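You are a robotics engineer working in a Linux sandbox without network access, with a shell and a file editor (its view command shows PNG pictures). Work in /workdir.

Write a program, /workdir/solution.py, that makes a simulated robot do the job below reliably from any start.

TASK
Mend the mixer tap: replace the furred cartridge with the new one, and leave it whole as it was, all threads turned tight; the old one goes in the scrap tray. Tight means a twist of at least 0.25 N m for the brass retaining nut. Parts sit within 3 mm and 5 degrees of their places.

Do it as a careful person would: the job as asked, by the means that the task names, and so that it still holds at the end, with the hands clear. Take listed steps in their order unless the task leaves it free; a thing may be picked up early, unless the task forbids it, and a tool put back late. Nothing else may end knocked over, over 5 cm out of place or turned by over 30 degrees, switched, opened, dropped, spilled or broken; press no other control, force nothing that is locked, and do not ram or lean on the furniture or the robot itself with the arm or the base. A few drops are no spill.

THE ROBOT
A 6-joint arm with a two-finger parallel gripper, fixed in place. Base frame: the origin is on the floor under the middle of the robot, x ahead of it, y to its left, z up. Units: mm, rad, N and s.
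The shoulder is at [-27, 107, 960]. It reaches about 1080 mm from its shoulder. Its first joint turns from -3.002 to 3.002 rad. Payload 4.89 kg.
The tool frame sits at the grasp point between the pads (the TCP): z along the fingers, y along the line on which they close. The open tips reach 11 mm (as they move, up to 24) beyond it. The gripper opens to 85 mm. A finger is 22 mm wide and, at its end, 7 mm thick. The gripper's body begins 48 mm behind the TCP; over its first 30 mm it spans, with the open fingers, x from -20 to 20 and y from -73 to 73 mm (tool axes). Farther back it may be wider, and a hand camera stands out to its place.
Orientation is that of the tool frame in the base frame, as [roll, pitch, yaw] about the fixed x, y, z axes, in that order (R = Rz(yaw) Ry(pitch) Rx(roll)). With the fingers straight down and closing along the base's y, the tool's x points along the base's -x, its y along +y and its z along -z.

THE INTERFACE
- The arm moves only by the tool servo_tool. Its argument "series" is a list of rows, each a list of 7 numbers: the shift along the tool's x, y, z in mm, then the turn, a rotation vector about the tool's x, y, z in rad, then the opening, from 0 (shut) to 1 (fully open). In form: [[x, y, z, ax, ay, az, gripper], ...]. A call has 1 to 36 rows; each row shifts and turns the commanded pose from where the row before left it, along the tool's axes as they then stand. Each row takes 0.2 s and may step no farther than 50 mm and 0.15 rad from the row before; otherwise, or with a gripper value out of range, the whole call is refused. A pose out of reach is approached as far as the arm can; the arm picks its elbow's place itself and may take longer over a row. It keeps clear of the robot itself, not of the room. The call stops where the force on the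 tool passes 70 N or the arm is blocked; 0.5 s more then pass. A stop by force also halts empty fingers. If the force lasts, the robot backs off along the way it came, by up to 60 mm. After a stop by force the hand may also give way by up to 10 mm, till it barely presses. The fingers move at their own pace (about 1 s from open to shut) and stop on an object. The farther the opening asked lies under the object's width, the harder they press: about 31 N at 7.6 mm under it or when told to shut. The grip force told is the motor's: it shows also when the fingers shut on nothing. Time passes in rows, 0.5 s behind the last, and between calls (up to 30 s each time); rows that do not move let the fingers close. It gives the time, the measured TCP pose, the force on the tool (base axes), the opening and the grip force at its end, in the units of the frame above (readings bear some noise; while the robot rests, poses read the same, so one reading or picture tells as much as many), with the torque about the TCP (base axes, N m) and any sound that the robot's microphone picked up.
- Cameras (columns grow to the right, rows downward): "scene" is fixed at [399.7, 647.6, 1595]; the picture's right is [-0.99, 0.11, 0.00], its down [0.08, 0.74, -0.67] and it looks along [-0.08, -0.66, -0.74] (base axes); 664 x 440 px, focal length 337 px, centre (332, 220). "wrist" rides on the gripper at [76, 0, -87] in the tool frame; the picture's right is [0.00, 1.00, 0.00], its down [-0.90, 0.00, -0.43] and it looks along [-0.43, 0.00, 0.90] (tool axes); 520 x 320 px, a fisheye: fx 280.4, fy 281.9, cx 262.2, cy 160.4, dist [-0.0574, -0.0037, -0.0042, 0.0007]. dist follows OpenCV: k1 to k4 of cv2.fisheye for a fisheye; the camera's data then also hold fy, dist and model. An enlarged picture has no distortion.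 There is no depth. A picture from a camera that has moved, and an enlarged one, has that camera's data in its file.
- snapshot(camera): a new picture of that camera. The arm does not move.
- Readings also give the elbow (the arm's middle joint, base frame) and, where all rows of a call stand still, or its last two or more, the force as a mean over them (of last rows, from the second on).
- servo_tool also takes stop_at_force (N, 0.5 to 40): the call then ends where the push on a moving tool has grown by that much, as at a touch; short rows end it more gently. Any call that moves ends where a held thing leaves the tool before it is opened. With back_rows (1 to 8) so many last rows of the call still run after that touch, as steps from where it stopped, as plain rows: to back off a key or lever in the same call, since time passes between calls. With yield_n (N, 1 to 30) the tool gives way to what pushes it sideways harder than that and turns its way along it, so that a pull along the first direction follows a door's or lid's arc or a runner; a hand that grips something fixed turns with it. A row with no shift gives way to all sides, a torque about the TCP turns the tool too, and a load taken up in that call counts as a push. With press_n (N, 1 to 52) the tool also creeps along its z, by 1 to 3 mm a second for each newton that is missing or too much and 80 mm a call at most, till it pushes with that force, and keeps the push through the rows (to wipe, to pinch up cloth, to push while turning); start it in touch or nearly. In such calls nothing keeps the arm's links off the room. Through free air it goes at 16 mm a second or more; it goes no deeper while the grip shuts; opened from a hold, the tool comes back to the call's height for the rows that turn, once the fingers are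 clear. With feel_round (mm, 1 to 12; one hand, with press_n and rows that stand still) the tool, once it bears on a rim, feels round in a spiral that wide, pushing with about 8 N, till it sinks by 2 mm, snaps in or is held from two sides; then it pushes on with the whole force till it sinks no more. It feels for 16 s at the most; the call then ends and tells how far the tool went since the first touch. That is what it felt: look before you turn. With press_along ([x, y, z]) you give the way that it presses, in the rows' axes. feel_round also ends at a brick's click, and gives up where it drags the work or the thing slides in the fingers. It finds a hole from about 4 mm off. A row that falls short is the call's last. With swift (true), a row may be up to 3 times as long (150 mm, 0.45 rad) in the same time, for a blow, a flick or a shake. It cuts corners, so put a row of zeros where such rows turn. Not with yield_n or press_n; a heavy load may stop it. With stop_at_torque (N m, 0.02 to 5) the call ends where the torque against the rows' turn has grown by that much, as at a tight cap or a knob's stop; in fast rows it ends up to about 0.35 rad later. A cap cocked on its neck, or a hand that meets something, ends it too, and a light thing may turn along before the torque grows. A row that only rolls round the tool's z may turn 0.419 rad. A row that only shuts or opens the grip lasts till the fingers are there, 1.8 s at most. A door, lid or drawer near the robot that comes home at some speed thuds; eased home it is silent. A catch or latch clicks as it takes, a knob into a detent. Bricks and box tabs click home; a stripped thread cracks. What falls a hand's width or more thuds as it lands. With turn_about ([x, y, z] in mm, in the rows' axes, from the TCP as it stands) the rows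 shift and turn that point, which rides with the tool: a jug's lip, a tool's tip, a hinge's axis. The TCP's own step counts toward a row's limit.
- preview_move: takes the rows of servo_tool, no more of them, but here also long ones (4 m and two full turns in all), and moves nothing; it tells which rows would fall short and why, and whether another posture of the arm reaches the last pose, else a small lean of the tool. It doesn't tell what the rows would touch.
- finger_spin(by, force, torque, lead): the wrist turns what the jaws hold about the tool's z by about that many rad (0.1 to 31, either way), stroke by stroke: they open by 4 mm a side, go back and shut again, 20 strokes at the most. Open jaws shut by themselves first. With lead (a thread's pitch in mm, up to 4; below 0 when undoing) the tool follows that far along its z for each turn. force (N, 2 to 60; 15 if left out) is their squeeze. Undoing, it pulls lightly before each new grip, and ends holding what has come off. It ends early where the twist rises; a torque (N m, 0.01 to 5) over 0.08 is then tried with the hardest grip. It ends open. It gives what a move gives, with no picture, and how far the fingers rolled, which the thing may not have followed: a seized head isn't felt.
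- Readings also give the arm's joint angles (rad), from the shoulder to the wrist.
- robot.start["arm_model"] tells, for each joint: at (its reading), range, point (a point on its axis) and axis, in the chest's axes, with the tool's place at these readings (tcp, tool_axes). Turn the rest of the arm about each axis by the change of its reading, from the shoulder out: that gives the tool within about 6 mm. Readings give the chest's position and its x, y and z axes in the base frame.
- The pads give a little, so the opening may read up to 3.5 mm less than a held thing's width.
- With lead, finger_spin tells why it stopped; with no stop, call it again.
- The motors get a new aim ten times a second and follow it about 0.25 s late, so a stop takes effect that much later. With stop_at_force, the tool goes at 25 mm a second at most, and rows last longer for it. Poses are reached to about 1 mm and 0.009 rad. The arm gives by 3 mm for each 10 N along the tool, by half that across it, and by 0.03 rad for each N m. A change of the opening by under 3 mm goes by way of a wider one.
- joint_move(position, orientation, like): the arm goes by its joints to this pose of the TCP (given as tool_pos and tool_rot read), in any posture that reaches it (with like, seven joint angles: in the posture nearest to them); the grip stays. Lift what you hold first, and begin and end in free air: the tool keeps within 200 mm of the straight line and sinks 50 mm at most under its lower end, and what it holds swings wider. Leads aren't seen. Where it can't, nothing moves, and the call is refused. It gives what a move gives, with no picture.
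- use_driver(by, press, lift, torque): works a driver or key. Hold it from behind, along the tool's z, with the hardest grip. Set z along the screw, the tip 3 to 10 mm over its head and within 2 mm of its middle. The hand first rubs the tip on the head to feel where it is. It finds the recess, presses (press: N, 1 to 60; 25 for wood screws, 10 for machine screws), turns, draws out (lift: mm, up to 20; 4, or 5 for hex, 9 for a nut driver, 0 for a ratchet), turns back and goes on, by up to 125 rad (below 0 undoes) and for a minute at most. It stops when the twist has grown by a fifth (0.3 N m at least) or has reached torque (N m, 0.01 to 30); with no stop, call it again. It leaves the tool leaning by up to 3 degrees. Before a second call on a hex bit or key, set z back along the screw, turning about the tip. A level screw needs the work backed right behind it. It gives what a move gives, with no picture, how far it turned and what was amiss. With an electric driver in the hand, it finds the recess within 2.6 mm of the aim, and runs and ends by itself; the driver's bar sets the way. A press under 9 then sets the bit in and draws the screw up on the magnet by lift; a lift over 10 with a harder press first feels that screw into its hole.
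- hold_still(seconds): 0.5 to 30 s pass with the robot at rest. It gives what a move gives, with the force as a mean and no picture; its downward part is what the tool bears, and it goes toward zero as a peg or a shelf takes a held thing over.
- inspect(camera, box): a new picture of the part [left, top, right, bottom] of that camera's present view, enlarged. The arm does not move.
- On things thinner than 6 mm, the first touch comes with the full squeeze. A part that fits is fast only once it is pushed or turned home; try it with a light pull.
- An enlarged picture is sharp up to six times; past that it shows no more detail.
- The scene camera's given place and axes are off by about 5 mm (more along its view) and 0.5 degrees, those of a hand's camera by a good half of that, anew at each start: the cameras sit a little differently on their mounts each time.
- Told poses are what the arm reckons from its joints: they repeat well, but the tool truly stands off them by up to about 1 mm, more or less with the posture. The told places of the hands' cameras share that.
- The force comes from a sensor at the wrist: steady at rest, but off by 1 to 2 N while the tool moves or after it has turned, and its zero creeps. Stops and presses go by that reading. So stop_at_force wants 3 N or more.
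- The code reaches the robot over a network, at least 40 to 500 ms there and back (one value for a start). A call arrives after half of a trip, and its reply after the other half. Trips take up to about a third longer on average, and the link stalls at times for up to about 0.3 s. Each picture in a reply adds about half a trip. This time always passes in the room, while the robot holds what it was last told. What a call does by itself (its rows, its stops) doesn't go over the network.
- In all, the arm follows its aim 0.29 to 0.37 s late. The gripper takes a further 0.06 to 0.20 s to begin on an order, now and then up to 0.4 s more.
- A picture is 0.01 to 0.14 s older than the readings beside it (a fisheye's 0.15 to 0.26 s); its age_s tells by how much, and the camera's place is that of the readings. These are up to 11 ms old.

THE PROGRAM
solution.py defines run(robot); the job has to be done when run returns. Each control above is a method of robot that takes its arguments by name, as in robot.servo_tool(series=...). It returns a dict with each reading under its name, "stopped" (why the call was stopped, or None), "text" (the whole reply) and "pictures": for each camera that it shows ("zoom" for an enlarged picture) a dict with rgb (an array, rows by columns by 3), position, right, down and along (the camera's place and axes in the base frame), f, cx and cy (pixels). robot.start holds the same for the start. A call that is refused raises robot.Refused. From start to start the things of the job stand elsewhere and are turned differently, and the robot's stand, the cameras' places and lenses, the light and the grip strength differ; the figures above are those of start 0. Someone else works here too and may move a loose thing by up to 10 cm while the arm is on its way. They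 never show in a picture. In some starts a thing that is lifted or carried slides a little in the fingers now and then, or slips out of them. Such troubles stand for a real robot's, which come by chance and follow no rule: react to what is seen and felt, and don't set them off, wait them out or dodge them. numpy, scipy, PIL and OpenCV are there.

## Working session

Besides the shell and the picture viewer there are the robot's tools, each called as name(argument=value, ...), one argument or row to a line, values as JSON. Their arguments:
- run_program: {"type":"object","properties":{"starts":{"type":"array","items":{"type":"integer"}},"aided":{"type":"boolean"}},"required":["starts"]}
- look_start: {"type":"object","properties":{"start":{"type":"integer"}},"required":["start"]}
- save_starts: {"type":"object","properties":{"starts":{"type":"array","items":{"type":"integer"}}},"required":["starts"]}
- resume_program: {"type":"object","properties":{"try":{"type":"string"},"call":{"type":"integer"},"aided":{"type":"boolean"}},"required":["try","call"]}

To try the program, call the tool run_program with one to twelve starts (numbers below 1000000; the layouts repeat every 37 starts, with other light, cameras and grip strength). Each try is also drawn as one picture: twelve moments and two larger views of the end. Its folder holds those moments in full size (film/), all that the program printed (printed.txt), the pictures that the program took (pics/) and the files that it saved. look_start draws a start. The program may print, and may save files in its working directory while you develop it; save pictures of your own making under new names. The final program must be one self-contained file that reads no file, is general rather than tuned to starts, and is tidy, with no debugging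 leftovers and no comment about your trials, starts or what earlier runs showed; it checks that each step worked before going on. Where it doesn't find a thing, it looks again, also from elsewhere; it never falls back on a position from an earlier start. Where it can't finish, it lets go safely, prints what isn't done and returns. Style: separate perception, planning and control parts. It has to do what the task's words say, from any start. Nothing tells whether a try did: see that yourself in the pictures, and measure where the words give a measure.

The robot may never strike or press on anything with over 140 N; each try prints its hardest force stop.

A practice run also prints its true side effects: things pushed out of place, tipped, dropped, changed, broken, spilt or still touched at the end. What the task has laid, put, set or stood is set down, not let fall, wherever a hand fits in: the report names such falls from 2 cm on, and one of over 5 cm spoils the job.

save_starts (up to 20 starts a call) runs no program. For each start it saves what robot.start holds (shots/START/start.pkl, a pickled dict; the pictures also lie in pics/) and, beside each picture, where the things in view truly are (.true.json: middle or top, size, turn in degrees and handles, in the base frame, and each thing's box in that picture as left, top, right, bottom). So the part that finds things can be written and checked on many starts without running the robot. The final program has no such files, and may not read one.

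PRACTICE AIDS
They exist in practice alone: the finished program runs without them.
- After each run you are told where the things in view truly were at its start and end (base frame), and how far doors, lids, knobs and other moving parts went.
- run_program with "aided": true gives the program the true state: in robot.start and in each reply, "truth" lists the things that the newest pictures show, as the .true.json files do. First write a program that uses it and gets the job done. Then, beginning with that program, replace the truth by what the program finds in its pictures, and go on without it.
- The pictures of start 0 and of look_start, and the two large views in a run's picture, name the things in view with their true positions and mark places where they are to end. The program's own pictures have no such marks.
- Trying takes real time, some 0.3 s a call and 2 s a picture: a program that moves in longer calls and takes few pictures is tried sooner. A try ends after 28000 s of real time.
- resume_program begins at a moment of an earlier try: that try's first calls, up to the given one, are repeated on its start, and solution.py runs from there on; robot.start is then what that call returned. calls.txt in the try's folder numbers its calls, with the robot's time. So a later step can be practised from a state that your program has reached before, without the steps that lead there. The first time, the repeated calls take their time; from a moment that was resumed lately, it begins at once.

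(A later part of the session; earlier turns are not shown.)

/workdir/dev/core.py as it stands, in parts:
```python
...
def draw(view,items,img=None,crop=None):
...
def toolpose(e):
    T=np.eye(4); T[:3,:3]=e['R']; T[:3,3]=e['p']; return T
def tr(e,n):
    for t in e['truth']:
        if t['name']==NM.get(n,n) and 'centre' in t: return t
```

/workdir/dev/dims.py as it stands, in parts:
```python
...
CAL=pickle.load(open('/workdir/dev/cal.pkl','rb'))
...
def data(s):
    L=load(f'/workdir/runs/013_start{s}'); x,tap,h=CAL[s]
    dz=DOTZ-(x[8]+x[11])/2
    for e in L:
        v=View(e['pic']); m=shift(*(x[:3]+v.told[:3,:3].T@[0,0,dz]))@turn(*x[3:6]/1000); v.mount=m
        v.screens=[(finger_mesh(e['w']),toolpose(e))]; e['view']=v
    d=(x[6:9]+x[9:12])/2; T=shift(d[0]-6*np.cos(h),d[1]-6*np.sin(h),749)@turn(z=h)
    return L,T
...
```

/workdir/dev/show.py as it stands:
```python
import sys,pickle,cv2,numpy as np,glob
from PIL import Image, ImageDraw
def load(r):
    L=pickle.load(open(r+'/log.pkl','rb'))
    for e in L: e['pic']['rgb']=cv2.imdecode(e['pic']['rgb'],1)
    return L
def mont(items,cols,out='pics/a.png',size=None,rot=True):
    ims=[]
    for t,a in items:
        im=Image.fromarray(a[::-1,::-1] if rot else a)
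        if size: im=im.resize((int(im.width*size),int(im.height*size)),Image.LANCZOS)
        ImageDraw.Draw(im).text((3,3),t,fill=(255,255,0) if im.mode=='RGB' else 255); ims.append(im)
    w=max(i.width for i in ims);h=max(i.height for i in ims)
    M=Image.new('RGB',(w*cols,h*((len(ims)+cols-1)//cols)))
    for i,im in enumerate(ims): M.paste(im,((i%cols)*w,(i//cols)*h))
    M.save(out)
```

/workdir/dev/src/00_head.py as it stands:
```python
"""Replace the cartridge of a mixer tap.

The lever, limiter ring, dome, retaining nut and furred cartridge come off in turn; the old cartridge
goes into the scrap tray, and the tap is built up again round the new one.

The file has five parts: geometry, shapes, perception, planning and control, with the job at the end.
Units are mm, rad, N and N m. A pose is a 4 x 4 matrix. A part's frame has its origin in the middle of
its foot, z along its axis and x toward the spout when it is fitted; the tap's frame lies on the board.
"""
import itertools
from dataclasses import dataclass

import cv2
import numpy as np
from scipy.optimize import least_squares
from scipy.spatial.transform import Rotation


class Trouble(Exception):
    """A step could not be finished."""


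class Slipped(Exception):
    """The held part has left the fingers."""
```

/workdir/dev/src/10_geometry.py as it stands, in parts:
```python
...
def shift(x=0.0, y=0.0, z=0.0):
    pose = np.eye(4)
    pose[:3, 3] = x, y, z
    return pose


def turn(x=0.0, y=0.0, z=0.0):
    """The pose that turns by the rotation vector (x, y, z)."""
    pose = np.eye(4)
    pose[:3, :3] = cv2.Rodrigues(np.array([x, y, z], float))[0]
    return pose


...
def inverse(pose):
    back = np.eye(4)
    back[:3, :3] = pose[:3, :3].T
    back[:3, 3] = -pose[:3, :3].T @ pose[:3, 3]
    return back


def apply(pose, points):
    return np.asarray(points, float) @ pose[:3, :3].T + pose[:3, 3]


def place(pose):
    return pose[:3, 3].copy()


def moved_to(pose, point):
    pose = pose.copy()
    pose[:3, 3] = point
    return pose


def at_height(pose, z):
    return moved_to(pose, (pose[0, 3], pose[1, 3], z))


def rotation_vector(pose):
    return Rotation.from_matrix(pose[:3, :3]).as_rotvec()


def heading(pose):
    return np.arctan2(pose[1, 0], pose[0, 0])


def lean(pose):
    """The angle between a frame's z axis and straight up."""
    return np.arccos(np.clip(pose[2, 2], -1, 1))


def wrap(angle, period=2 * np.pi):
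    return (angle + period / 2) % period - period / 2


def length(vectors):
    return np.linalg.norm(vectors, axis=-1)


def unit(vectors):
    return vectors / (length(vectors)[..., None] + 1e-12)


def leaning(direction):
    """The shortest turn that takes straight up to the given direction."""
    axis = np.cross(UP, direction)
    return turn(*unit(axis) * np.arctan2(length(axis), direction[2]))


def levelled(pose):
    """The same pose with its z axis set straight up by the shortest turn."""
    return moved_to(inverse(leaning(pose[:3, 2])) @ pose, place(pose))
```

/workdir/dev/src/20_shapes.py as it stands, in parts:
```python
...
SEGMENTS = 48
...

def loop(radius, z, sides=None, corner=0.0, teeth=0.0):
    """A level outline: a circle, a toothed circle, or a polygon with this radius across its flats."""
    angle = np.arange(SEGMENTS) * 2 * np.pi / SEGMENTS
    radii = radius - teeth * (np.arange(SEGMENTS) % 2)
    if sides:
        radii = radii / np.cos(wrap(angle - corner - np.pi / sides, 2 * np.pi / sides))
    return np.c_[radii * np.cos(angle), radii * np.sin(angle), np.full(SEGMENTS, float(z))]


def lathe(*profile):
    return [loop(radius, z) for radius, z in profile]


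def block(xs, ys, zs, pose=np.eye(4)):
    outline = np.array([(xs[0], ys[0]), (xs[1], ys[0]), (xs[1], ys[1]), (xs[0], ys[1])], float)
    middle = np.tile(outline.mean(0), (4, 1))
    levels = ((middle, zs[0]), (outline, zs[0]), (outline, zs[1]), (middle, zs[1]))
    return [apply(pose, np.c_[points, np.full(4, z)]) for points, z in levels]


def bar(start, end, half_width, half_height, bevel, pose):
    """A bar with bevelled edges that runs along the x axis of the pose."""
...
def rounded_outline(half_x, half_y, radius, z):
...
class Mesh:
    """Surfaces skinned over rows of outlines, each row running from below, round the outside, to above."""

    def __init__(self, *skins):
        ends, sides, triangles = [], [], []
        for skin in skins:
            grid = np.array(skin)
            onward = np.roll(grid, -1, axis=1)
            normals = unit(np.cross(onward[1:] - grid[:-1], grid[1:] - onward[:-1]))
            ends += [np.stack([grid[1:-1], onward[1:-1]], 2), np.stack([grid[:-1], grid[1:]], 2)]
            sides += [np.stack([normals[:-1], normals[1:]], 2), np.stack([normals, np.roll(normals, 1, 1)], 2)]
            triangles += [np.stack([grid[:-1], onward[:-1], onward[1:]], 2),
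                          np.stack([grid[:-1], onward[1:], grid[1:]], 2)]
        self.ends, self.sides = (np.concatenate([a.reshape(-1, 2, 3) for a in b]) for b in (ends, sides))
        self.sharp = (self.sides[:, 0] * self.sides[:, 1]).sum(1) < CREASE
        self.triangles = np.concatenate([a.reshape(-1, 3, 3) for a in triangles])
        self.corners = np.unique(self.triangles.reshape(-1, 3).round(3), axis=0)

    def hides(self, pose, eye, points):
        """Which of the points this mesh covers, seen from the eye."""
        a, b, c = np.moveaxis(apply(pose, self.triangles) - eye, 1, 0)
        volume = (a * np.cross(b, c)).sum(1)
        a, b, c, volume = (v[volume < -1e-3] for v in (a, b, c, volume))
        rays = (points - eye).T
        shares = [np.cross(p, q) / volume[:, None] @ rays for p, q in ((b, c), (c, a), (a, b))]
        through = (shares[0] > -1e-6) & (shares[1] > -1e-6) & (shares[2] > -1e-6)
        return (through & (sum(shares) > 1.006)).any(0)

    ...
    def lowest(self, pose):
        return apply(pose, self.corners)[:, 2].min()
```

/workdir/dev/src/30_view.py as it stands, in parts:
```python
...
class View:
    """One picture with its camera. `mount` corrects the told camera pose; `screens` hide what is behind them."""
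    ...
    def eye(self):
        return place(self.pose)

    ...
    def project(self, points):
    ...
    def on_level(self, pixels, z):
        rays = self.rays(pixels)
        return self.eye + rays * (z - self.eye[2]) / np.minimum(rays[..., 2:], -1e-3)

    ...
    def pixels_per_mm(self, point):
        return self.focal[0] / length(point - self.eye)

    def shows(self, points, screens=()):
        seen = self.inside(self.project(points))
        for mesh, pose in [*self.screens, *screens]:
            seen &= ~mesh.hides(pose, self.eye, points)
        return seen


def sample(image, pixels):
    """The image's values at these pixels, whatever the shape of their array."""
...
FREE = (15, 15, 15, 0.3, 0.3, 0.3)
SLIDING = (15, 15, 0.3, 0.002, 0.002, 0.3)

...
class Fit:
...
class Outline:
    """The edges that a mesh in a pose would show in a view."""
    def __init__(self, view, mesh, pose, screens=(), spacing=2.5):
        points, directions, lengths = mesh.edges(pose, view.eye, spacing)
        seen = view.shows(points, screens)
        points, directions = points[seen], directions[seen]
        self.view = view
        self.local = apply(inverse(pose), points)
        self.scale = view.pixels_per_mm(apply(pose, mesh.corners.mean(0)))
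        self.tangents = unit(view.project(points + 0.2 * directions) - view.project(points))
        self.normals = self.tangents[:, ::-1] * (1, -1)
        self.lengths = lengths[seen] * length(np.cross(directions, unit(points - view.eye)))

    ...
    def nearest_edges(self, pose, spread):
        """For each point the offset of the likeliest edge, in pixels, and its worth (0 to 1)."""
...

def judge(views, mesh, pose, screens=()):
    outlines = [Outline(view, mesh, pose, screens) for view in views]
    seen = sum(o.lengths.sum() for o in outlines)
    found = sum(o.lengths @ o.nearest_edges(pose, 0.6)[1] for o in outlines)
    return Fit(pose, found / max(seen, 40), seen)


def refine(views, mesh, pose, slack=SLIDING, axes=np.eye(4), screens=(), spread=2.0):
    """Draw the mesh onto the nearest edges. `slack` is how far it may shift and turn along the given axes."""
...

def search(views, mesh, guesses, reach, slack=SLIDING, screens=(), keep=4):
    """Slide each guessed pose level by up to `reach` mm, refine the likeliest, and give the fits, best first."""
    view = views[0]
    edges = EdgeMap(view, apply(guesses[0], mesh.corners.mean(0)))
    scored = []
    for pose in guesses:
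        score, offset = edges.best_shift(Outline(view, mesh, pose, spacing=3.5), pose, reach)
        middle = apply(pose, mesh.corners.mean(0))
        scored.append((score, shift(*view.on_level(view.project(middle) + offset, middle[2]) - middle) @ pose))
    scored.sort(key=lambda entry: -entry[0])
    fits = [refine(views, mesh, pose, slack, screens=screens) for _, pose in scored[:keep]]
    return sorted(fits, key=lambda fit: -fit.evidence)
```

View /workdir/pics/a.png

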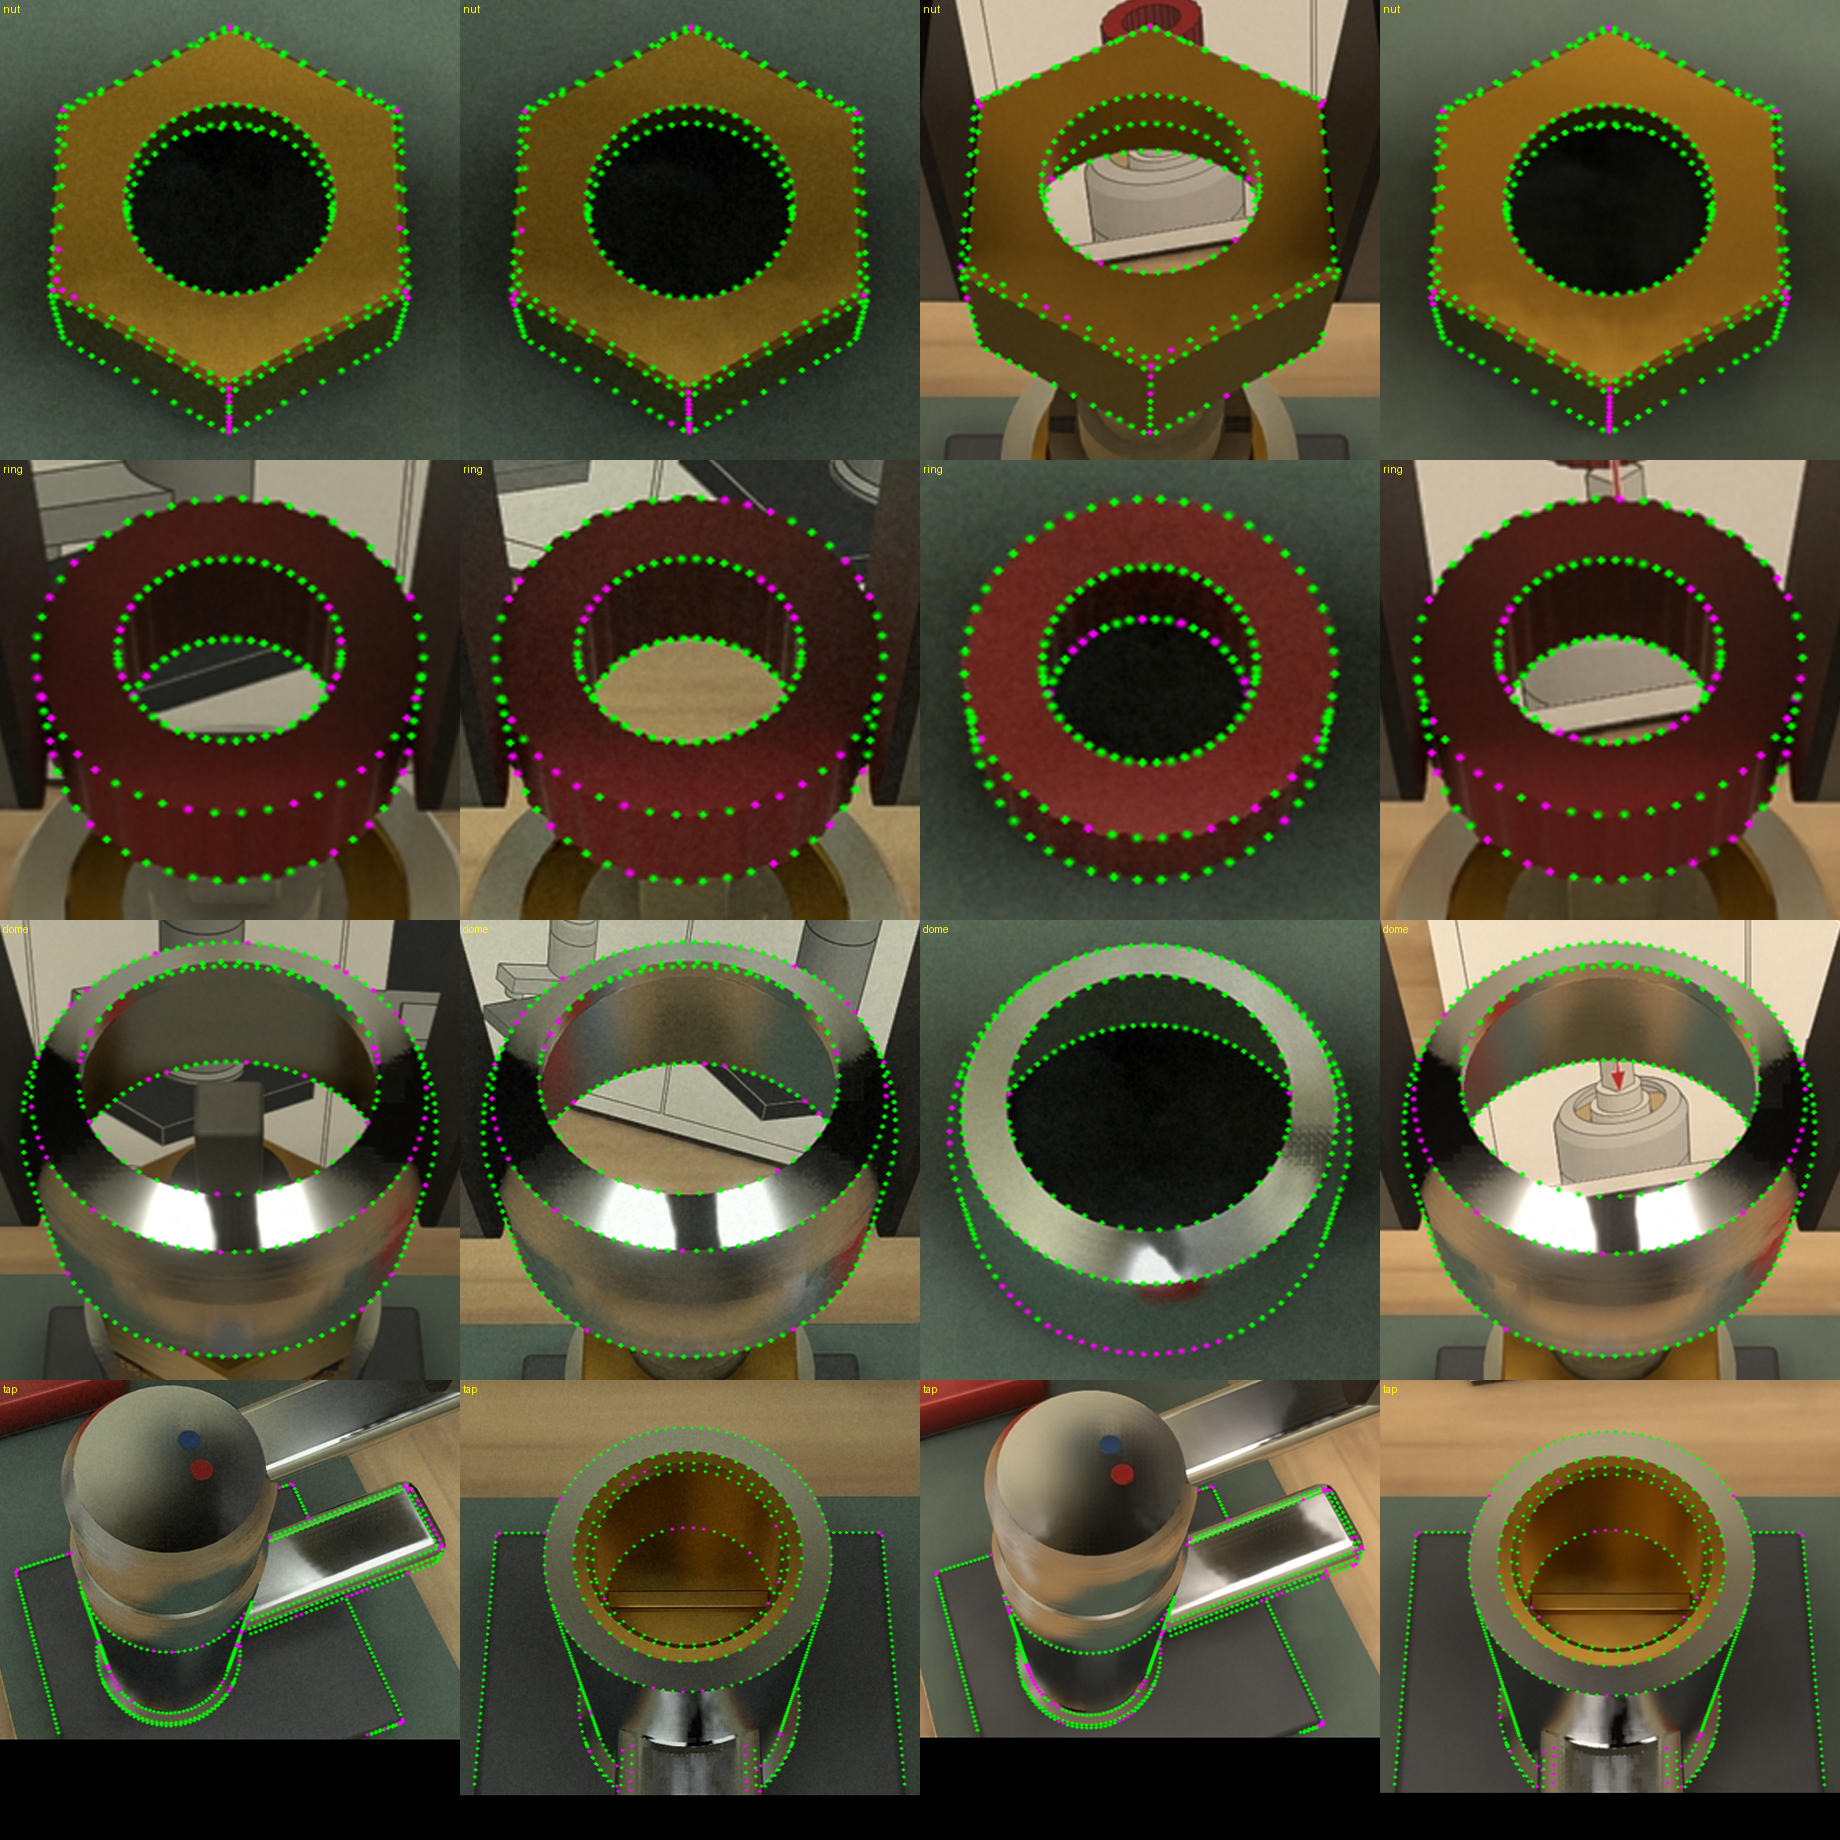

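```bash
cd /workdir/dev && python - <<'EOF'
s=open('src/20_shapes.py').read()
s=s.replace('''def loop(radius, z, sides=None, corner=0.0, teeth=0.0):
    """A level outline: a circle, a toothed circle, or a polygon with this radius across its flats."""
    angle = np.arange(SEGMENTS) * 2 * np.pi / SEGMENTS
    radii = radius - teeth * (np.arange(SEGMENTS) % 2)
    if sides:
        radii = radii / np.cos(wrap(angle - corner - np.pi / sides, 2 * np.pi / sides))
    return np.c_[radii * np.cos(angle), radii * np.sin(angle), np.full(SEGMENTS, float(z))]
''','''def loop(radius, z, sides=None, corner=0.0):
    """A level outline: a circle, or a polygon whose flats touch that circle."""
    angle = np.arange(SEGMENTS) * 2 * np.pi / SEGMENTS
    if sides:
        radius = radius / np.cos(wrap(angle - corner - np.pi / sides, 2 * np.pi / sides))
    return np.c_[radius * np.cos(angle), radius * np.sin(angle), np.full(SEGMENTS, float(z))]
''')
s=s.replace('''    def __init__(self, *skins):
''','''    def __init__(self, *skins):
        self.skins = skins
''')
s=s.replace('''axis=0)

    def hides''','''axis=0)
        self.middle = (self.corners.min(0) + self.corners.max(0)) / 2
        self.radius = length(self.corners - self.middle).max()

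    @classmethod
    def joined(cls, placed):
        return cls(*[apply(pose, skin) for mesh, pose in placed for skin in mesh.skins])

    def hides''')
open('src/20_shapes.py','w').write(s)
s=open('src/30_view.py').read()
s=s.replace('mesh.corners.mean(0)','mesh.middle')
open('src/30_view.py','w').write(s)
EOF
cat > src/25_parts.py <<'EOF'
def box(xs, ys, zs, pose=np.eye(4), rounding=0.0):
    """A solid: its pose, its half sizes, and a radius by which it is widened all round its z axis."""
    bounds = np.array([xs, ys, zs], float)
    return pose @ shift(*bounds.mean(1)), np.ptp(bounds, axis=1) / 2, rounding


def drum(radius, zs):
    return box((0, 0), (0, 0), zs, rounding=radius)


@dataclass(frozen=True, eq=False)
class Part:
    name: str
    mesh: Mesh
    solids: list
    tint: str        # its telling colour, if it has one
    period: float    # the turn about its axis after which it looks the same
    width: float     # across the sides that the fingers hold
    band: tuple      # from where to where those sides run, over its foot
    tips: float      # the fingertips' height over its foot in the usual grip
    seat: float      # its foot's height over the board when it is fitted
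    entry: float     # how far over the seat the close fit begins
    press: float     # the push that sends it home
    rights: float    # it rocks back onto its foot from this lean
    falls: tuple     # how it can lie other than on its foot


ON_SIDE, ON_HEAD = turn(x=np.pi / 2), turn(x=np.pi)
HANDLE = shift(z=26.5) @ turn(y=-9 * DEG)
SPOUT = shift(z=65) @ turn(y=-10 * DEG)

LEVER = Part(
    'lever',
    Mesh([loop(0, 26), loop(4.7, 26, 4, np.pi / 4), loop(4.7, 11, 4, np.pi / 4)]
         + lathe((21, 11), (21, 0), (24.5, 0), (24.5, 27), (23.9, 29), (22.7, 31), (21, 33), (0, 33)),
         bar(22, 75.4, 9.8, 2.8, 2, HANDLE)),
    [drum(24.5, (0, 33)), box((22, 78), (-10, 10), (-4, 3), HANDLE)],
    tint='', period=2 * np.pi, width=49, band=(0, 26), tips=2.5, seat=153, entry=14, press=20, rights=30 * DEG,
    falls=(turn(y=11 * DEG) @ ON_SIDE, turn(y=11 * DEG) @ inverse(ON_SIDE), turn(y=-5 * DEG) @ ON_HEAD))
RING = Part(
    'limiter ring',
    Mesh(lathe((9.15, 11), (9.15, 0), (15.8, 0), (15.8, 11), (9.15, 11), (9.15, 10.9))),
    [drum(16, (0, 11))],
    tint='red', period=15 * DEG, width=32, band=(0, 11), tips=2.2, seat=152, entry=8, press=6, rights=45 * DEG,
    falls=(ON_SIDE,))
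DOME = Part(
    'dome',
    Mesh(lathe((18.4, 26), (18.5, 25.7), (23, 21), (25, 15), (25, 0), (27, 0), (27, 17.3), (26.2, 20.5),
               (24.6, 23.7), (18.4, 26), (18.4, 25.9))),
    [drum(27, (0, 23)), drum(22, (23, 26))],
    tint='', period=7.5 * DEG, width=54, band=(0, 17), tips=3.5, seat=126, entry=19, press=14, rights=35 * DEG,
    falls=(ON_SIDE, turn(x=110 * DEG), ON_HEAD))
NUT = Part(
    'retaining nut',
    Mesh(lathe((12.5, 17.4), (12.5, 12.4), (18.3, 12.4), (18.3, 0))
         + [loop(21.05, 0, 6), loop(21.05, 16.6, 6), loop(20.25, 17.4, 6)] + lathe((12.5, 17.4), (12.5, 17.3))),
    [drum(23, (0, 17.4))],
    tint='brass', period=60 * DEG, width=42, band=(0, 17), tips=2.6, seat=127.6, entry=13, press=4, rights=40 * DEG,
    falls=(ON_SIDE, ON_HEAD))
CARTRIDGE = dict(
    mesh=Mesh(lathe((0, 0), (17.5, 0), (17.5, 42), (12, 42), (12, 54), (9, 54), (9, 62), (0, 62)),
              block((-4.5, 4.5), (-4.5, 4.5), (62, 80)),
              *[block((-2, 2), mark, (42, 42.1))[1:] for mark in ((12.5, 17), (-17, -12.5))]),
    solids=[drum(17.5, (0, 42)), drum(12, (42, 62)), drum(6.5, (62, 80))],
    period=np.pi, width=35, band=(0, 42), tips=31, seat=98, entry=28, press=10, rights=0.0,
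    falls=(ON_SIDE, ON_SIDE @ turn(z=np.pi / 4)))
OLD = Part('furred cartridge', tint='', **CARTRIDGE)
NEW = Part('new cartridge', tint='blue', **CARTRIDGE)

LEVER_DOTS = {'red': (6, -4, 33.5), 'blue': (6, 4, 33.5)}
RING_TEETH = 24
THREAD_PITCH = 1.5
THREAD_TURNS = 3

PLATE = (-55, 85), (-60, 60), (0, 14)
BODY_MESH = Mesh(lathe((0, 14), (31, 14), (31, 21), (27, 21), (27, 126), (21.45, 126), (21.45, 126.1), (19, 126.1),
                       (17.9, 125), (17.9, 98), (0, 98)),
                 block(*PLATE), bar(26, 102.5, 14.9, 6.7, 2.3, SPOUT))
BODY_SOLIDS = [box(*PLATE), drum(31, (14, 21)), drum(27, (21, 126)), box((20, 108), (-16, 16), (-16, 8), SPOUT)]

BOARD = (-75, 125), (-260, 260), (-9, 0)

TRAY_FLOOR = 4
TRAY_MESH = Mesh([rounded_outline(*row) for row in ((0, 0, 0, 0), (55, 45, 10, 0), (55, 45, 10, 30), (52, 42, 7, 30),
                                                    (52, 42, 7, TRAY_FLOOR), (0, 0, 0, TRAY_FLOOR))])
TRAY_SOLIDS = ([box((-55, 55), (-45, 45), (0, TRAY_FLOOR))]
               + [box((51 * side, 56 * side), (-46, 46), (0, 30)) for side in (1, -1)]
               + [box((-56, 56), (41 * side, 46 * side), (0, 30)) for side in (1, -1)])

LEAFLET = (-60, 0), (-215, 215), (0, 285), turn(y=-19 * DEG)
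LEAFLET_MESH = Mesh(block(*LEAFLET))

FULL_OPENING = 85.0


def fingertips(opening):
    """How far the fingertips reach beyond the TCP."""
    return float(np.interp(opening, (0, 30, 45, 60, 72, 85), (24, 23, 21.5, 19, 15.5, 11)))


def hand_boxes(opening):
    """The fingers, their links and the palm, as ranges along the tool's axes."""
    tip, inner = fingertips(opening), opening / 2
    finger = (((-11, 11), (inner, inner + 7), (tip - 6, tip)),
              ((-11, 11), (inner, inner + 14), (tip - 38, tip - 6)),
              ((-15, 15), (inner, inner + 30), (tip - 56, tip - 38)),
              ((-20, 20), (0.75 * inner, 62 + 0.14 * opening), (-90, tip - 56)))
    return ([(xs, sorted(side * y for y in ys), zs) for side in (1, -1) for xs, ys, zs in finger]
            + [((-20, 20), (-30, 30), (-90, -48))])


HAND_FITTINGS = [((62, 99), (-15, 15), (-119, -83)), ((-56, 62), (-20, 20), (-121, -85))]


EOF
cat > src/35_scene.py <<'EOF'
# ---- Colours

TINTS = {'red': ((1, -1, 0), 0.5), 'blue': ((-1, 0, 1), 0.27), 'brass': ((0, 1, -1), 0.52)}


def tint_strength(log, tint):
    return log @ np.array(TINTS[tint][0], np.float32)


def tinted(log, tint):
    return tint_strength(log, tint) > TINTS[tint][1]


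def colour_agrees(view, part, pose, screens):
    """Whether the surface of a part in this pose shows the part's colour."""
    radii, heights = (part.width / 2 - 1, part.width / 2 - 3), np.linspace(*part.band, 4)
    points = apply(pose, np.concatenate([loop(r, z)[::3] for r in radii for z in heights]))
    colours = sample(view.log, view.project(points[view.shows(points, screens)]))
    if len(colours) < 10:
        return False
    return tinted(colours, part.tint).mean() > 0.25 if part.tint else tinted(colours, 'blue').mean() < 0.25


def pixel_grid(view):
    return np.dstack(np.meshgrid(*(np.arange(n) for n in view.size)))


def silhouettes(view, placed):
    """A mask of the pixels that these placed meshes cover, roughly."""
    mask = np.zeros(view.rgb.shape[:2], np.uint8)
    for mesh, pose in placed:
        for skin in mesh.skins:
            pixels = view.project(apply(pose, np.concatenate(skin)))
            cv2.fillConvexPoly(mask, cv2.convexHull(pixels.astype(np.int32)), 1)
    return cv2.dilate(mask, np.ones((7, 7))) > 0


def changed(view, earlier, level):
    """A mask of what differs from an earlier view that was taken from about the same place."""
    before = sample(earlier.log, earlier.project(view.on_level(pixel_grid(view), level)))
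    before = before + np.median(view.log - before, axis=(0, 1))
    near = np.ones((3, 3))
    return np.maximum(view.log - cv2.dilate(before, near), cv2.erode(before, near) - view.log).max(-1) > 0.13


def patches(views, masks, level):
    """Where the masks' patches lie on a level; those that are large and that several views agree on come first."""
    found = []
    for view, mask in zip(views, masks):
        mask = cv2.morphologyEx(mask.astype(np.uint8), cv2.MORPH_CLOSE, np.ones((5, 5)))
        _, _, stats, centres = cv2.connectedComponentsWithStats(mask)
        found += [(view.on_level(centre, level), np.sqrt(area))
                  for centre, area in zip(centres[1:], stats[1:, cv2.CC_STAT_AREA]) if area >= 12]
    while found:
        points, weights = (np.array(column) for column in zip(*found))
        near = length(points[:, None] - points) < 35
        group = near[np.argmax(near @ weights)]
        yield np.average(points[group], axis=0, weights=weights[group])
        found = list(itertools.compress(found, ~group))


# ---- The board, the leaflet and the tray

def plan_grid(frame, xs, ys, cell):
    x, y = np.meshgrid(np.arange(*xs, cell), np.arange(*ys, cell))
    return apply(frame, np.dstack([x, y, np.zeros_like(x)]))


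def from_above(views, points, measure, screens=()):
    """The sum over the views of a colour measure at a grid of points."""
    return sum(view.shows(points.reshape(-1, 3), screens).reshape(points.shape[:2])
               * measure(sample(view.log, view.project(points))) for view in views).astype(np.float32)


def best_match(plan, pattern, radius, cell, angles):
    """Where, and turned how, a pattern (a function of x and y) matches a plan view best: score, cell and angle."""
    steps = np.arange(-(radius // cell), radius // cell + 1) * cell
    x, y = np.meshgrid(steps, steps)
    matches = []
    for angle in angles:
        kernel = pattern(x * np.cos(angle) + y * np.sin(angle), y * np.cos(angle) - x * np.sin(angle))
        scores = cv2.filter2D(plan, -1, kernel / np.abs(kernel).sum(), borderType=cv2.BORDER_CONSTANT)
        _, score, _, (column, row) = cv2.minMaxLoc(scores)
        matches.append((score, (row, column), angle))
    return max(matches)


def find_board(views, levels):
    """The likeliest pose of the green board on the wood, as the frame of a tap whose spout faces the robot."""
    half_x, half_y = np.ptp(BOARD[0]) / 2, np.ptp(BOARD[1]) / 2

    def pattern(x, y):
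        outside = np.maximum(abs(x) - half_x, abs(y) - half_y)
        return np.clip(-outside / 5, -1, 1) * (outside < 40) * ((abs(y) > PLATE[1][1]) | (outside > -20))

    def green(log):
        return np.clip(log[..., 1] - np.maximum(log[..., 0], log[..., 2] - 0.1), -0.15, 0.15)

    matches = []
    for level in levels:
        points = plan_grid(shift(z=level), (100, 1300), (-1000, 1000), 10)
        score, cell, angle = best_match(from_above(views, points, green), pattern, 340, 10, np.arange(0, 180, 3) * DEG)
        matches.append((score, tuple(points[cell]), angle))
    _, middle, angle = max(matches)
    to_robot = np.arctan2(-middle[1], -middle[0])
    return shift(*middle) @ turn(z=to_robot + wrap(angle - to_robot, np.pi)) @ shift(x=-np.mean(BOARD[0]))


def find_leaflet(views, board, screens):
    """The pose of the front foot of the pale leaflet that stands behind the board, or None."""
    def pattern(x, y):
        return np.clip(-x / 4, -1, 1) * (abs(x) < 28) * (abs(y) < LEAFLET[1][1])

    table = board @ shift(z=BOARD[2][0])
    beside = apply(table, [(x, y, 0) for x in range(-70, 120, 10) for y in (-300, 290)])
    wood = np.median([tint_strength(sample(view.log, view.project(beside)), 'blue') for view in views])
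    points = plan_grid(table, (-420, BOARD[0][0] - 8), (-600, 600), 4)
    plan = from_above(views, points, lambda log: np.clip((tint_strength(log, 'blue') - wood - 0.2) * 10, -1, 1), screens)
    score, cell, angle = best_match(plan, pattern, 220, 4, np.arange(-40, 41) * DEG)
    return moved_to(board @ turn(z=angle), points[cell]) if score > 0.5 else None


def find_tray(views, level, screens):
    masks = [tinted(view.log, 'red') for view in views]
    for point in itertools.islice(patches(views, masks, level + TRAY_MESH.middle[2]), 3):
        poses = [shift(*point[:2], level) @ turn(z=angle) for angle in np.arange(0, 180, 5) * DEG]
        clearest = sorted(views, key=lambda view: -view.shows(apply(poses[0], TRAY_MESH.corners), screens).mean()
                          * view.pixels_per_mm(point))
        fit = search(clearest, TRAY_MESH, poses, 40, screens=screens)[0]
        if fit.quality > 0.4 and fit.seen > 250:
            return fit.pose
    return None


# ---- Fine marks

def find_dots(view, lever, reach):
    """The pixels of the lever's red and blue dots, sought within `reach` mm of where they are expected."""
    cell = 0.2
    steps = np.arange(-20, 21) * cell
    radius = np.hypot(*np.meshgrid(steps, steps))
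    dot, rim = radius < 2, (radius > 2.9) & (radius < 4)
    grids, plans, scores = [], [], []
    for tint, spot in LEVER_DOTS.items():
        grids.append(plan_grid(lever @ shift(*spot), (-reach - 4, reach + 4), (-reach - 4, reach + 4), cell))
        plans.append(tint_strength(sample(view.log, view.project(grids[-1])), tint))
        scores.append(cv2.filter2D(plans[-1], -1, dot / dot.sum() - rim / rim.sum())[20:-20, 20:-20])
    _, score, _, (column, row) = cv2.minMaxLoc(np.minimum(*scores))
    if score < 0.12:
        return None
    window = np.s_[row:row + 41, column:column + 41]
    middles = []
    for grid, plan in zip(grids, plans):
        halfway = (np.median(plan[window][dot]) + np.median(plan[window][rim])) / 2
        middles.append(grid[window][(plan[window] > halfway) & (radius < 3.4)].mean(0))
    return view.project(middles)


def solve_mount(sightings, lever):
    """From views of the lever's dots: how the hand camera sits on its mount, the lever's pose, and the misfits."""
    def poses(x):
        return shift(*x[:3]) @ turn(*x[3:6] / 1000), lever @ shift(*x[6:9]) @ turn(z=x[9] / 100)

    def misfits(x):
        mount, pose = poses(x)
        dots = apply(pose, list(LEVER_DOTS.values()))
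        for view, _ in sightings:
            view.mount = mount
        return np.array([(view.project(dots) - pixels) / view.pixels_per_mm(dots[0]) for view, pixels in sightings])

    usual = np.array([3, 3, 3, 6, 6, 6, 30, 30, 30, 5])
    x = least_squares(lambda x: np.r_[misfits(x).ravel() / 0.2, x / usual], np.zeros(10), loss='soft_l1').x
    return *poses(x), length(misfits(x)).max(1)


def align_teeth(view, pose):
    """The ring's pose, turned about its axis so that a tooth lies on its x axis."""
    angles = np.arange(720) * np.pi / 360
    rim = np.array([np.c_[r * np.cos(angles), r * np.sin(angles), np.full(720, RING.band[1])] for r in (15.4, 15.8)])
    redness = tint_strength(sample(view.log, view.project(apply(pose, rim))), 'red').mean(0)
    return pose @ turn(z=np.angle(redness @ np.exp(1j * RING_TEETH * angles)) / RING_TEETH)


EOF
cat > t2.py <<'EOF'
from core import *
import time
A=pickle.load(open('layouts.pkl','rb'))
for s in range(int(sys.argv[1]),37,2):
    d=pickle.load(open(f'../shots/{s}/start.pkl','rb')); t=A[s]['tap lever']; T=shift(*t['centre'][:2],749)@turn(z=(t['yaw']-90)*DEG)@shift(x=-25.5)
    tool=shift(*d['tool_pos']); tool[:3,:3]=Rotation.from_euler('xyz',d['tool_rot']).as_matrix()
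    V=[View(d['pictures']['scene']),View(d['pictures']['wrist'],screens=[(Mesh(*[block(*b) for b in hand_boxes(85)]),tool)])]
    t0=time.time(); B=find_board(V,np.arange(600,901,20)); E=inverse(T)@B; print(s,place(E),round(heading(E)/DEG),round(time.time()-t0,1),end=' | ')
EOF
export OMP_NUM_THREADS=1 OPENBLAS_NUM_THREADS=1; python t2.py 0 > /tmp/o0 & python t2.py 1 >/tmp/o1; wait; cat /tmp/o0 /tmp/o1
```

```text
0 [-5.47 -3.69 -9.  ] -3 1.9 | 2 [-5.5 -5.  -9. ] 0 2.0 | 4 [-8.69 -6.36 -9.  ] 0 1.9 | 6 [-15.5 -75.  -29. ] 0 1.9 | 8 [ 4.74 -7.07 -9.  ] 0 2.2 | 10 [-8.69  0.71 -9.  ] 0 2.5 | 12 [-7.99 -0.   -9.  ] 0 2.1 | 14 [ 4.74 -0.   11.  ] 0 1.9 | 16 [-5.5 -5.  -9. ] 0 1.9 | 18 [-16.47 -21.21 -29.  ] 0 1.9 | 20 [-9.4  0.  -9. ] 0 1.9 | 22 [ 5.45 -0.71 11.  ] 0 2.0 | 24 [-1.62 -0.71 -9.  ] 0 2.1 | 26 [-7.99  7.07 -9.  ] 0 2.0 | 28 [-15.47   3.69  -9.  ] 3 1.9 | 30 [14.53  6.31 11.  ] -3 2.0 | 32 [ -1.62 -14.85  -9.  ] 0 1.9 | 34 [-25.47   3.69 -29.  ] 3 1.9 | 36 [ 19.59 -13.44  11.  ] 0 1.9 | 1 [-7.99 -0.   -9.  ] 0 2.3 | 3 [33.06 -1.31 31.  ] 3 1.8 | 5 [ 4.5 -5.  11. ] 0 2.0 | 7 [ -7.99 -21.21  -9.  ] 0 1.9 | 9 [-2.29 -5.76 11.  ] -3 2.0 | 11 [-15.06  -0.    -9.  ] 0 1.9 | 13 [-5.5 -5.  -9. ] 0 2.1 | 15 [ 6.16 -0.   -9.  ] 0 1.9 | 17 [ 4.74 14.14 11.  ] 0 2.0 | 19 [-8.69  0.71 -9.  ] 0 2.3 | 21 [-5.5  5.  -9. ] 0 1.9 | 23 [-2.33 -8.49 -9.  ] 0 2.2 | 25 [-7.99 -0.   -9.  ] 0 2.0 | 27 [ 6.16  7.07 11.  ] 0 2.0 | 29 [-1.62 -6.36 -9.  ] 0 1.9 | 31 [ 6.16 -0.   -9.  ] 0 2.1 | 33 [-5.5 -5.  -9. ] 0 1.9 | 35 [ 5.45 -0.71 11.  ] 0 1.9 | 
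```

```bash
cd /workdir/dev && cat > src/38_parts_seen.py <<'EOF'
# ---- The tap and its parts

GOOD_FIT = 0.58
SEATED = (2, 2, 4, 0.05, 0.05, 0.2)
IN_FINGERS = (8, 1, 8, 0.02, 0.3, 0.3)


def convincing(part, fit):
    """The ring's teeth blur its outline, so less is asked of it."""
    return fit.quality > (0.7 if part is RING else 1) * GOOD_FIT


def spun(pose, period, step=7.5 * DEG):
    """The pose turned about its own axis through one period, the small turns first."""
    return [pose @ turn(z=angle) for angle in sorted(wrap(np.arange(0, period - 1e-6, step), period), key=abs)]


def rocked(mesh, pose, angles):
    """The pose leant by these angles in eight directions about the mesh's middle."""
    middle = shift(*apply(pose, mesh.middle))
    return [middle @ turn(angle * np.cos(way), angle * np.sin(way)) @ inverse(middle) @ pose
            for angle in angles for way in np.arange(8) * np.pi / 4]


def resting(mesh, attitude, point):
    """The pose in which a mesh with this attitude rests on a level surface, its middle over the point."""
    attitude = moved_to(attitude, (0, 0, 0))
    return moved_to(attitude, point - np.r_[apply(attitude, mesh.middle)[:2], mesh.lowest(attitude)])


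def ways_to_lie(part, point):
    attitudes = spun(np.eye(4), part.period)
    for fall in part.falls:
        attitudes += [spin @ fall for spin in spun(np.eye(4), part.period if fall is ON_HEAD else 2 * np.pi)]
    return [resting(part.mesh, attitude, point) for attitude in attitudes]


def best_of(view, part, fits, screens):
    fits = [fit for fit in fits if colour_agrees(view, part, fit.pose, screens)]
    if not fits:
        return Fit(np.eye(4), 0.0, 0.0)
    best = max(fits, key=lambda fit: fit.evidence)
    if part is RING:
        best.pose = align_teeth(view, best.pose)
    return best


def fit_standing(view, part, pose, screens):
    """A part that stands about where it is believed to."""
    return best_of(view, part, search([view], part.mesh, spun(pose, part.period)[:5], 12, screens=screens, keep=2),
                   screens)


def fit_anyhow(views, part, rough_fits, screens):
    """Settle between rough fits with a second view, and allow for a part that leans on something."""
    fits = [refine(views, part.mesh, fit.pose, FREE, screens=screens, spread=3) for fit in rough_fits]
    for angles in ((12 * DEG, 24 * DEG), (6 * DEG,)):
        best = max(fits, key=lambda fit: fit.evidence).pose
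        sight = unit(views[0].eye - apply(best, part.mesh.middle))
        guesses = [shift(*sight * nearer) @ pose for pose in [best, *rocked(part.mesh, best, angles)]
                   for nearer in (-6, 0, 6)]
        guesses.sort(key=lambda pose: -judge(views, part.mesh, pose, screens, spread=1.5).evidence)
        fits += [refine(views, part.mesh, pose, FREE, screens=screens) for pose in guesses[:3]]
    return best_of(views[0], part, fits, screens)


def fit_held(view, part, tool, in_hand):
    """A part between the fingers, which may have slid or swung there."""
    grip = tool @ shift(z=fingertips(part.width) - 5)
    guesses = [grip @ shift(z=slide) @ turn(y=swing * DEG) @ inverse(grip) @ pose
               for pose in spun(tool @ in_hand, part.period)[:5]
               for swing in (0, 7, -7, 15, -15) for slide in (0, 4, -4)]
    return best_of(view, part, search([view], part.mesh, guesses, 10, IN_FINGERS, tool), ())


def fit_on_tap(view, part, seat, screens):
    """A part that sits on its seat or is stuck above it."""
    guesses = [pose @ shift(z=above) for pose in spun(seat, part.period)[:8]
               for above in np.arange(0, part.entry + 4, 3)]
    return best_of(view, part, search([view], part.mesh, guesses, 2, SEATED, screens=screens), ())


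def fit_tap(views, mesh, pose, reach, turns=(0,), heights=(0,), slack=SLIDING, screens=()):
    guesses = [pose @ shift(z=z) @ turn(z=angle * DEG) for angle in turns for z in heights]
    return search(views, mesh, guesses, reach, slack, screens=screens, keep=2)[0]


EOF
python - <<'EOF'
s=open('src/30_view.py').read()
s=s.replace("def judge(views, mesh, pose, screens=()):","def judge(views, mesh, pose, screens=(), spread=0.6):").replace("o.nearest_edges(pose, 0.6)[1]","o.nearest_edges(pose, spread)[1]")
s=s.replace("def search(views, mesh, guesses, reach, slack=SLIDING, screens=(), keep=4):","def search(views, mesh, guesses, reach, slack=SLIDING, axes=np.eye(4), screens=(), keep=4):").replace("refine(views, mesh, pose, slack, screens=screens) for _","refine(views, mesh, pose, slack, axes, screens) for _").replace("Outline(view, mesh, pose, spacing=3.5)","Outline(view, mesh, pose, screens, spacing=3.5)")
open('src/30_view.py','w').write(s)
EOF
cat > src/40_planning.py <<'EOF'
# ======================================================================================================
# Planning
# ======================================================================================================

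class World:
    """Where everything is believed to be."""

    def __init__(self):
        self.board = self.tap = self.tray = self.leaflet = None
        self.fitted = {part: shift(z=part.seat) for part in (OLD, NUT, DOME, RING, LEVER)}   # in the tap's frame
        self.loose = {}
        self.held = self.in_hand = None
        self.bumps = []

    @property
    def level(self):
        return self.board[2, 3]

    def seat(self, part):
        return self.tap @ shift(z=part.seat)

    def tap_mesh(self, without=None):
        return Mesh.joined([(BODY_MESH, np.eye(4))]
                           + [(part.mesh, pose) for part, pose in self.fitted.items() if part is not without])

    def parts(self, without=None):
        poses = {**{part: self.tap @ pose for part, pose in self.fitted.items()}, **self.loose}
        return [(part, pose) for part, pose in poses.items() if part is not without]

    def meshes(self, without=None):
        fixed = ((BODY_MESH, self.tap), (TRAY_MESH, self.tray), (LEAFLET_MESH, self.leaflet))
        return ([(mesh, pose) for mesh, pose in fixed if pose is not None]
                + [(part.mesh, pose) for part, pose in self.parts(without)])

    def things(self, without=None):
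        groups = [(BODY_SOLIDS, self.tap), (TRAY_SOLIDS, self.tray), ([box(*LEAFLET)], self.leaflet)]
        groups += [([drum(30, (0, 40))], bump) for bump in self.bumps]
        return Obstacles(groups + [(part.solids, pose) for part, pose in self.parts(without)])

    def ground(self):
        table = box((-900, 900), (-1200, 1200), (BOARD[2][0] - 500, BOARD[2][0]))
        return Obstacles([([box(*BOARD), table], self.board)])

    def surface_under(self, point):
        """The point, dropped onto the tap's plate, the tray's floor, the board or the table."""
        for frame, (xs, ys, zs) in ((self.tap, PLATE), (self.tray, TRAY_BOTTOM), (self.board, BOARD)):
            if frame is not None:
                x, y, _ = apply(inverse(frame), point)
                if xs[0] < x < xs[1] and ys[0] < y < ys[1]:
                    return apply(frame, (x, y, zs[1]))
        return np.r_[point[:2], self.level + BOARD[2][0]]

    def in_tray(self, part):
        local = apply(inverse(self.tray) @ self.loose[part], part.mesh.corners)
        return (abs(local[:, :2]) < (TRAY_BOTTOM[0][1], TRAY_BOTTOM[1][1])).all() and local[:, 2].min() < 8


class Obstacles:
    def __init__(self, groups):
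        solids = [(inverse(pose @ own), half, rounding)
                  for members, pose in groups if pose is not None for own, half, rounding in members]
        self.frames, self.halves, self.roundings = (np.array(column) for column in zip(*solids))

    def gap(self, balls):
        """The least distance from the solids to any of these balls (rows of x, y, z and radius)."""
        local = self.frames[:, :3, :3] @ balls[:, :3].T + self.frames[:, :3, 3:]
        x, y, z = np.moveaxis(abs(local) - self.halves[:, :, None], 1, 0)

        def corner(a, b):
            return np.hypot(np.maximum(a, 0), np.maximum(b, 0)) + np.minimum(np.maximum(a, b), 0)

        return (corner(corner(x, y) - self.roundings[:, None], z) - balls[:, 3]).min()


def as_balls(points):
    return np.c_[points, np.zeros(len(points))]


@functools.lru_cache(maxsize=None)
def hand_points(opening):
    grids = [np.meshgrid(*(np.linspace(*span, int(np.ptp(span) / 13) + 2) for span in spans))
             for spans in hand_boxes(opening) + HAND_FITTINGS]
    return np.concatenate([np.reshape(grid, (3, -1)).T for grid in grids])


class Posture:
    """The arm, elbow up, with its tool in a given pose."""

    UPPER_ARM, FOREARM, OFFSET, WRIST, HAND = 425.0, 392.0, 134.0, 100.0, 242.0
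    LONGEST, ROLL_LIMIT = 806.0, 2.95

    def __init__(self, shoulder, tool):
        self.shoulder, self.tool = shoulder, tool
        wrist = apply(tool, (0, 0, -self.HAND)) - shoulder
        self.swing = np.arctan2(wrist[1], wrist[0]) - np.arcsin(min(1.0, self.OFFSET / length(wrist[:2])))
        self.outward, self.sideways = turn(z=self.swing)[:3, :2].T
        back = unit(np.cross(self.sideways, tool[:3, 2]))
        self.roll = np.arctan2(-back @ tool[:3, 1], back @ tool[:3, 0])
        self.forearm_end = wrist + self.WRIST * back - self.OFFSET * self.sideways
        self.span = length(self.forearm_end)
        self.ahead = self.forearm_end @ self.outward

    @property
    def possible(self):
        return 250 < self.span < self.LONGEST + 0.1 and self.ahead > 60 and abs(self.roll) < self.ROLL_LIMIT

    @property
    def headroom(self):
        """How much higher the tool could go."""
        return np.sqrt(max(0.0, self.LONGEST ** 2 - self.ahead ** 2)) - self.forearm_end[2]

    def balls(self, opening):
        """The hand, the wrist and the forearm."""
        cosine = (self.span ** 2 + self.UPPER_ARM ** 2 - self.FOREARM ** 2) / (2 * self.span * self.UPPER_ARM)
        rise = np.arctan2(self.forearm_end[2], self.ahead) + np.arccos(np.clip(cosine, -1, 1))
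        elbow = self.shoulder + self.UPPER_ARM * (np.cos(rise) * self.outward + np.sin(rise) * UP)
        end = self.shoulder + self.forearm_end
        links = ([(*apply(self.tool, (0, 0, -back)), radius)
                  for back, radius in ((120, 42), (150, 44), (180, 48), (215, 56), (260, 56))]
                 + [(*end + self.sideways * aside, 62) for aside in (70, 145)]
                 + [(*point, 62) for point in np.linspace(end, elbow, 6)])
        return np.r_[as_balls(apply(self.tool, hand_points(round(opening)))), links]


@dataclass
class Grasp:
    in_part: np.ndarray   # the tool's pose in the part's frame
    width: float
    opening: float


def grasp_pose(width, around, swing, height, depth):
    """The tool in a part's frame: fingers closing across the axis at a height, their tips `depth` beyond it."""
    return shift(z=height) @ turn(z=around) @ turn(y=swing) @ FINGERS_DOWN @ shift(z=depth - fingertips(width))


def usual_grasp(part, around=0.0, spare=16):
    """From straight above, as the part is held to be fitted."""
    return Grasp(grasp_pose(part.width, around, 0, part.tips, 0), part.width, part.width + spare)


def drawn_back(tool, distance=55):
    return tool @ shift(z=-distance)


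CAMERA = np.array([76.0, 0.0, -87.0])
SIGHT = np.array([-np.sin(19 * DEG), 0.0, np.cos(19 * DEG)])
CRUISE = 90       # the least height over the board at which anything is moved sideways
MOST_LEAN = 61 * DEG


class Planner:
    def __init__(self, world, shoulder):
        self.world = world
        self.shoulder = shoulder

    def posture(self, tool):
        return Posture(self.shoulder, tool)

    def between(self, start, goal, step):
        """Poses on a straight way; the hand turns the way round that its wrist allows."""
        def split(tool):
            tilt = leaning(-tool[:3, 2])
            return np.r_[place(tool), rotation_vector(tilt), heading(inverse(tilt) @ tool)]

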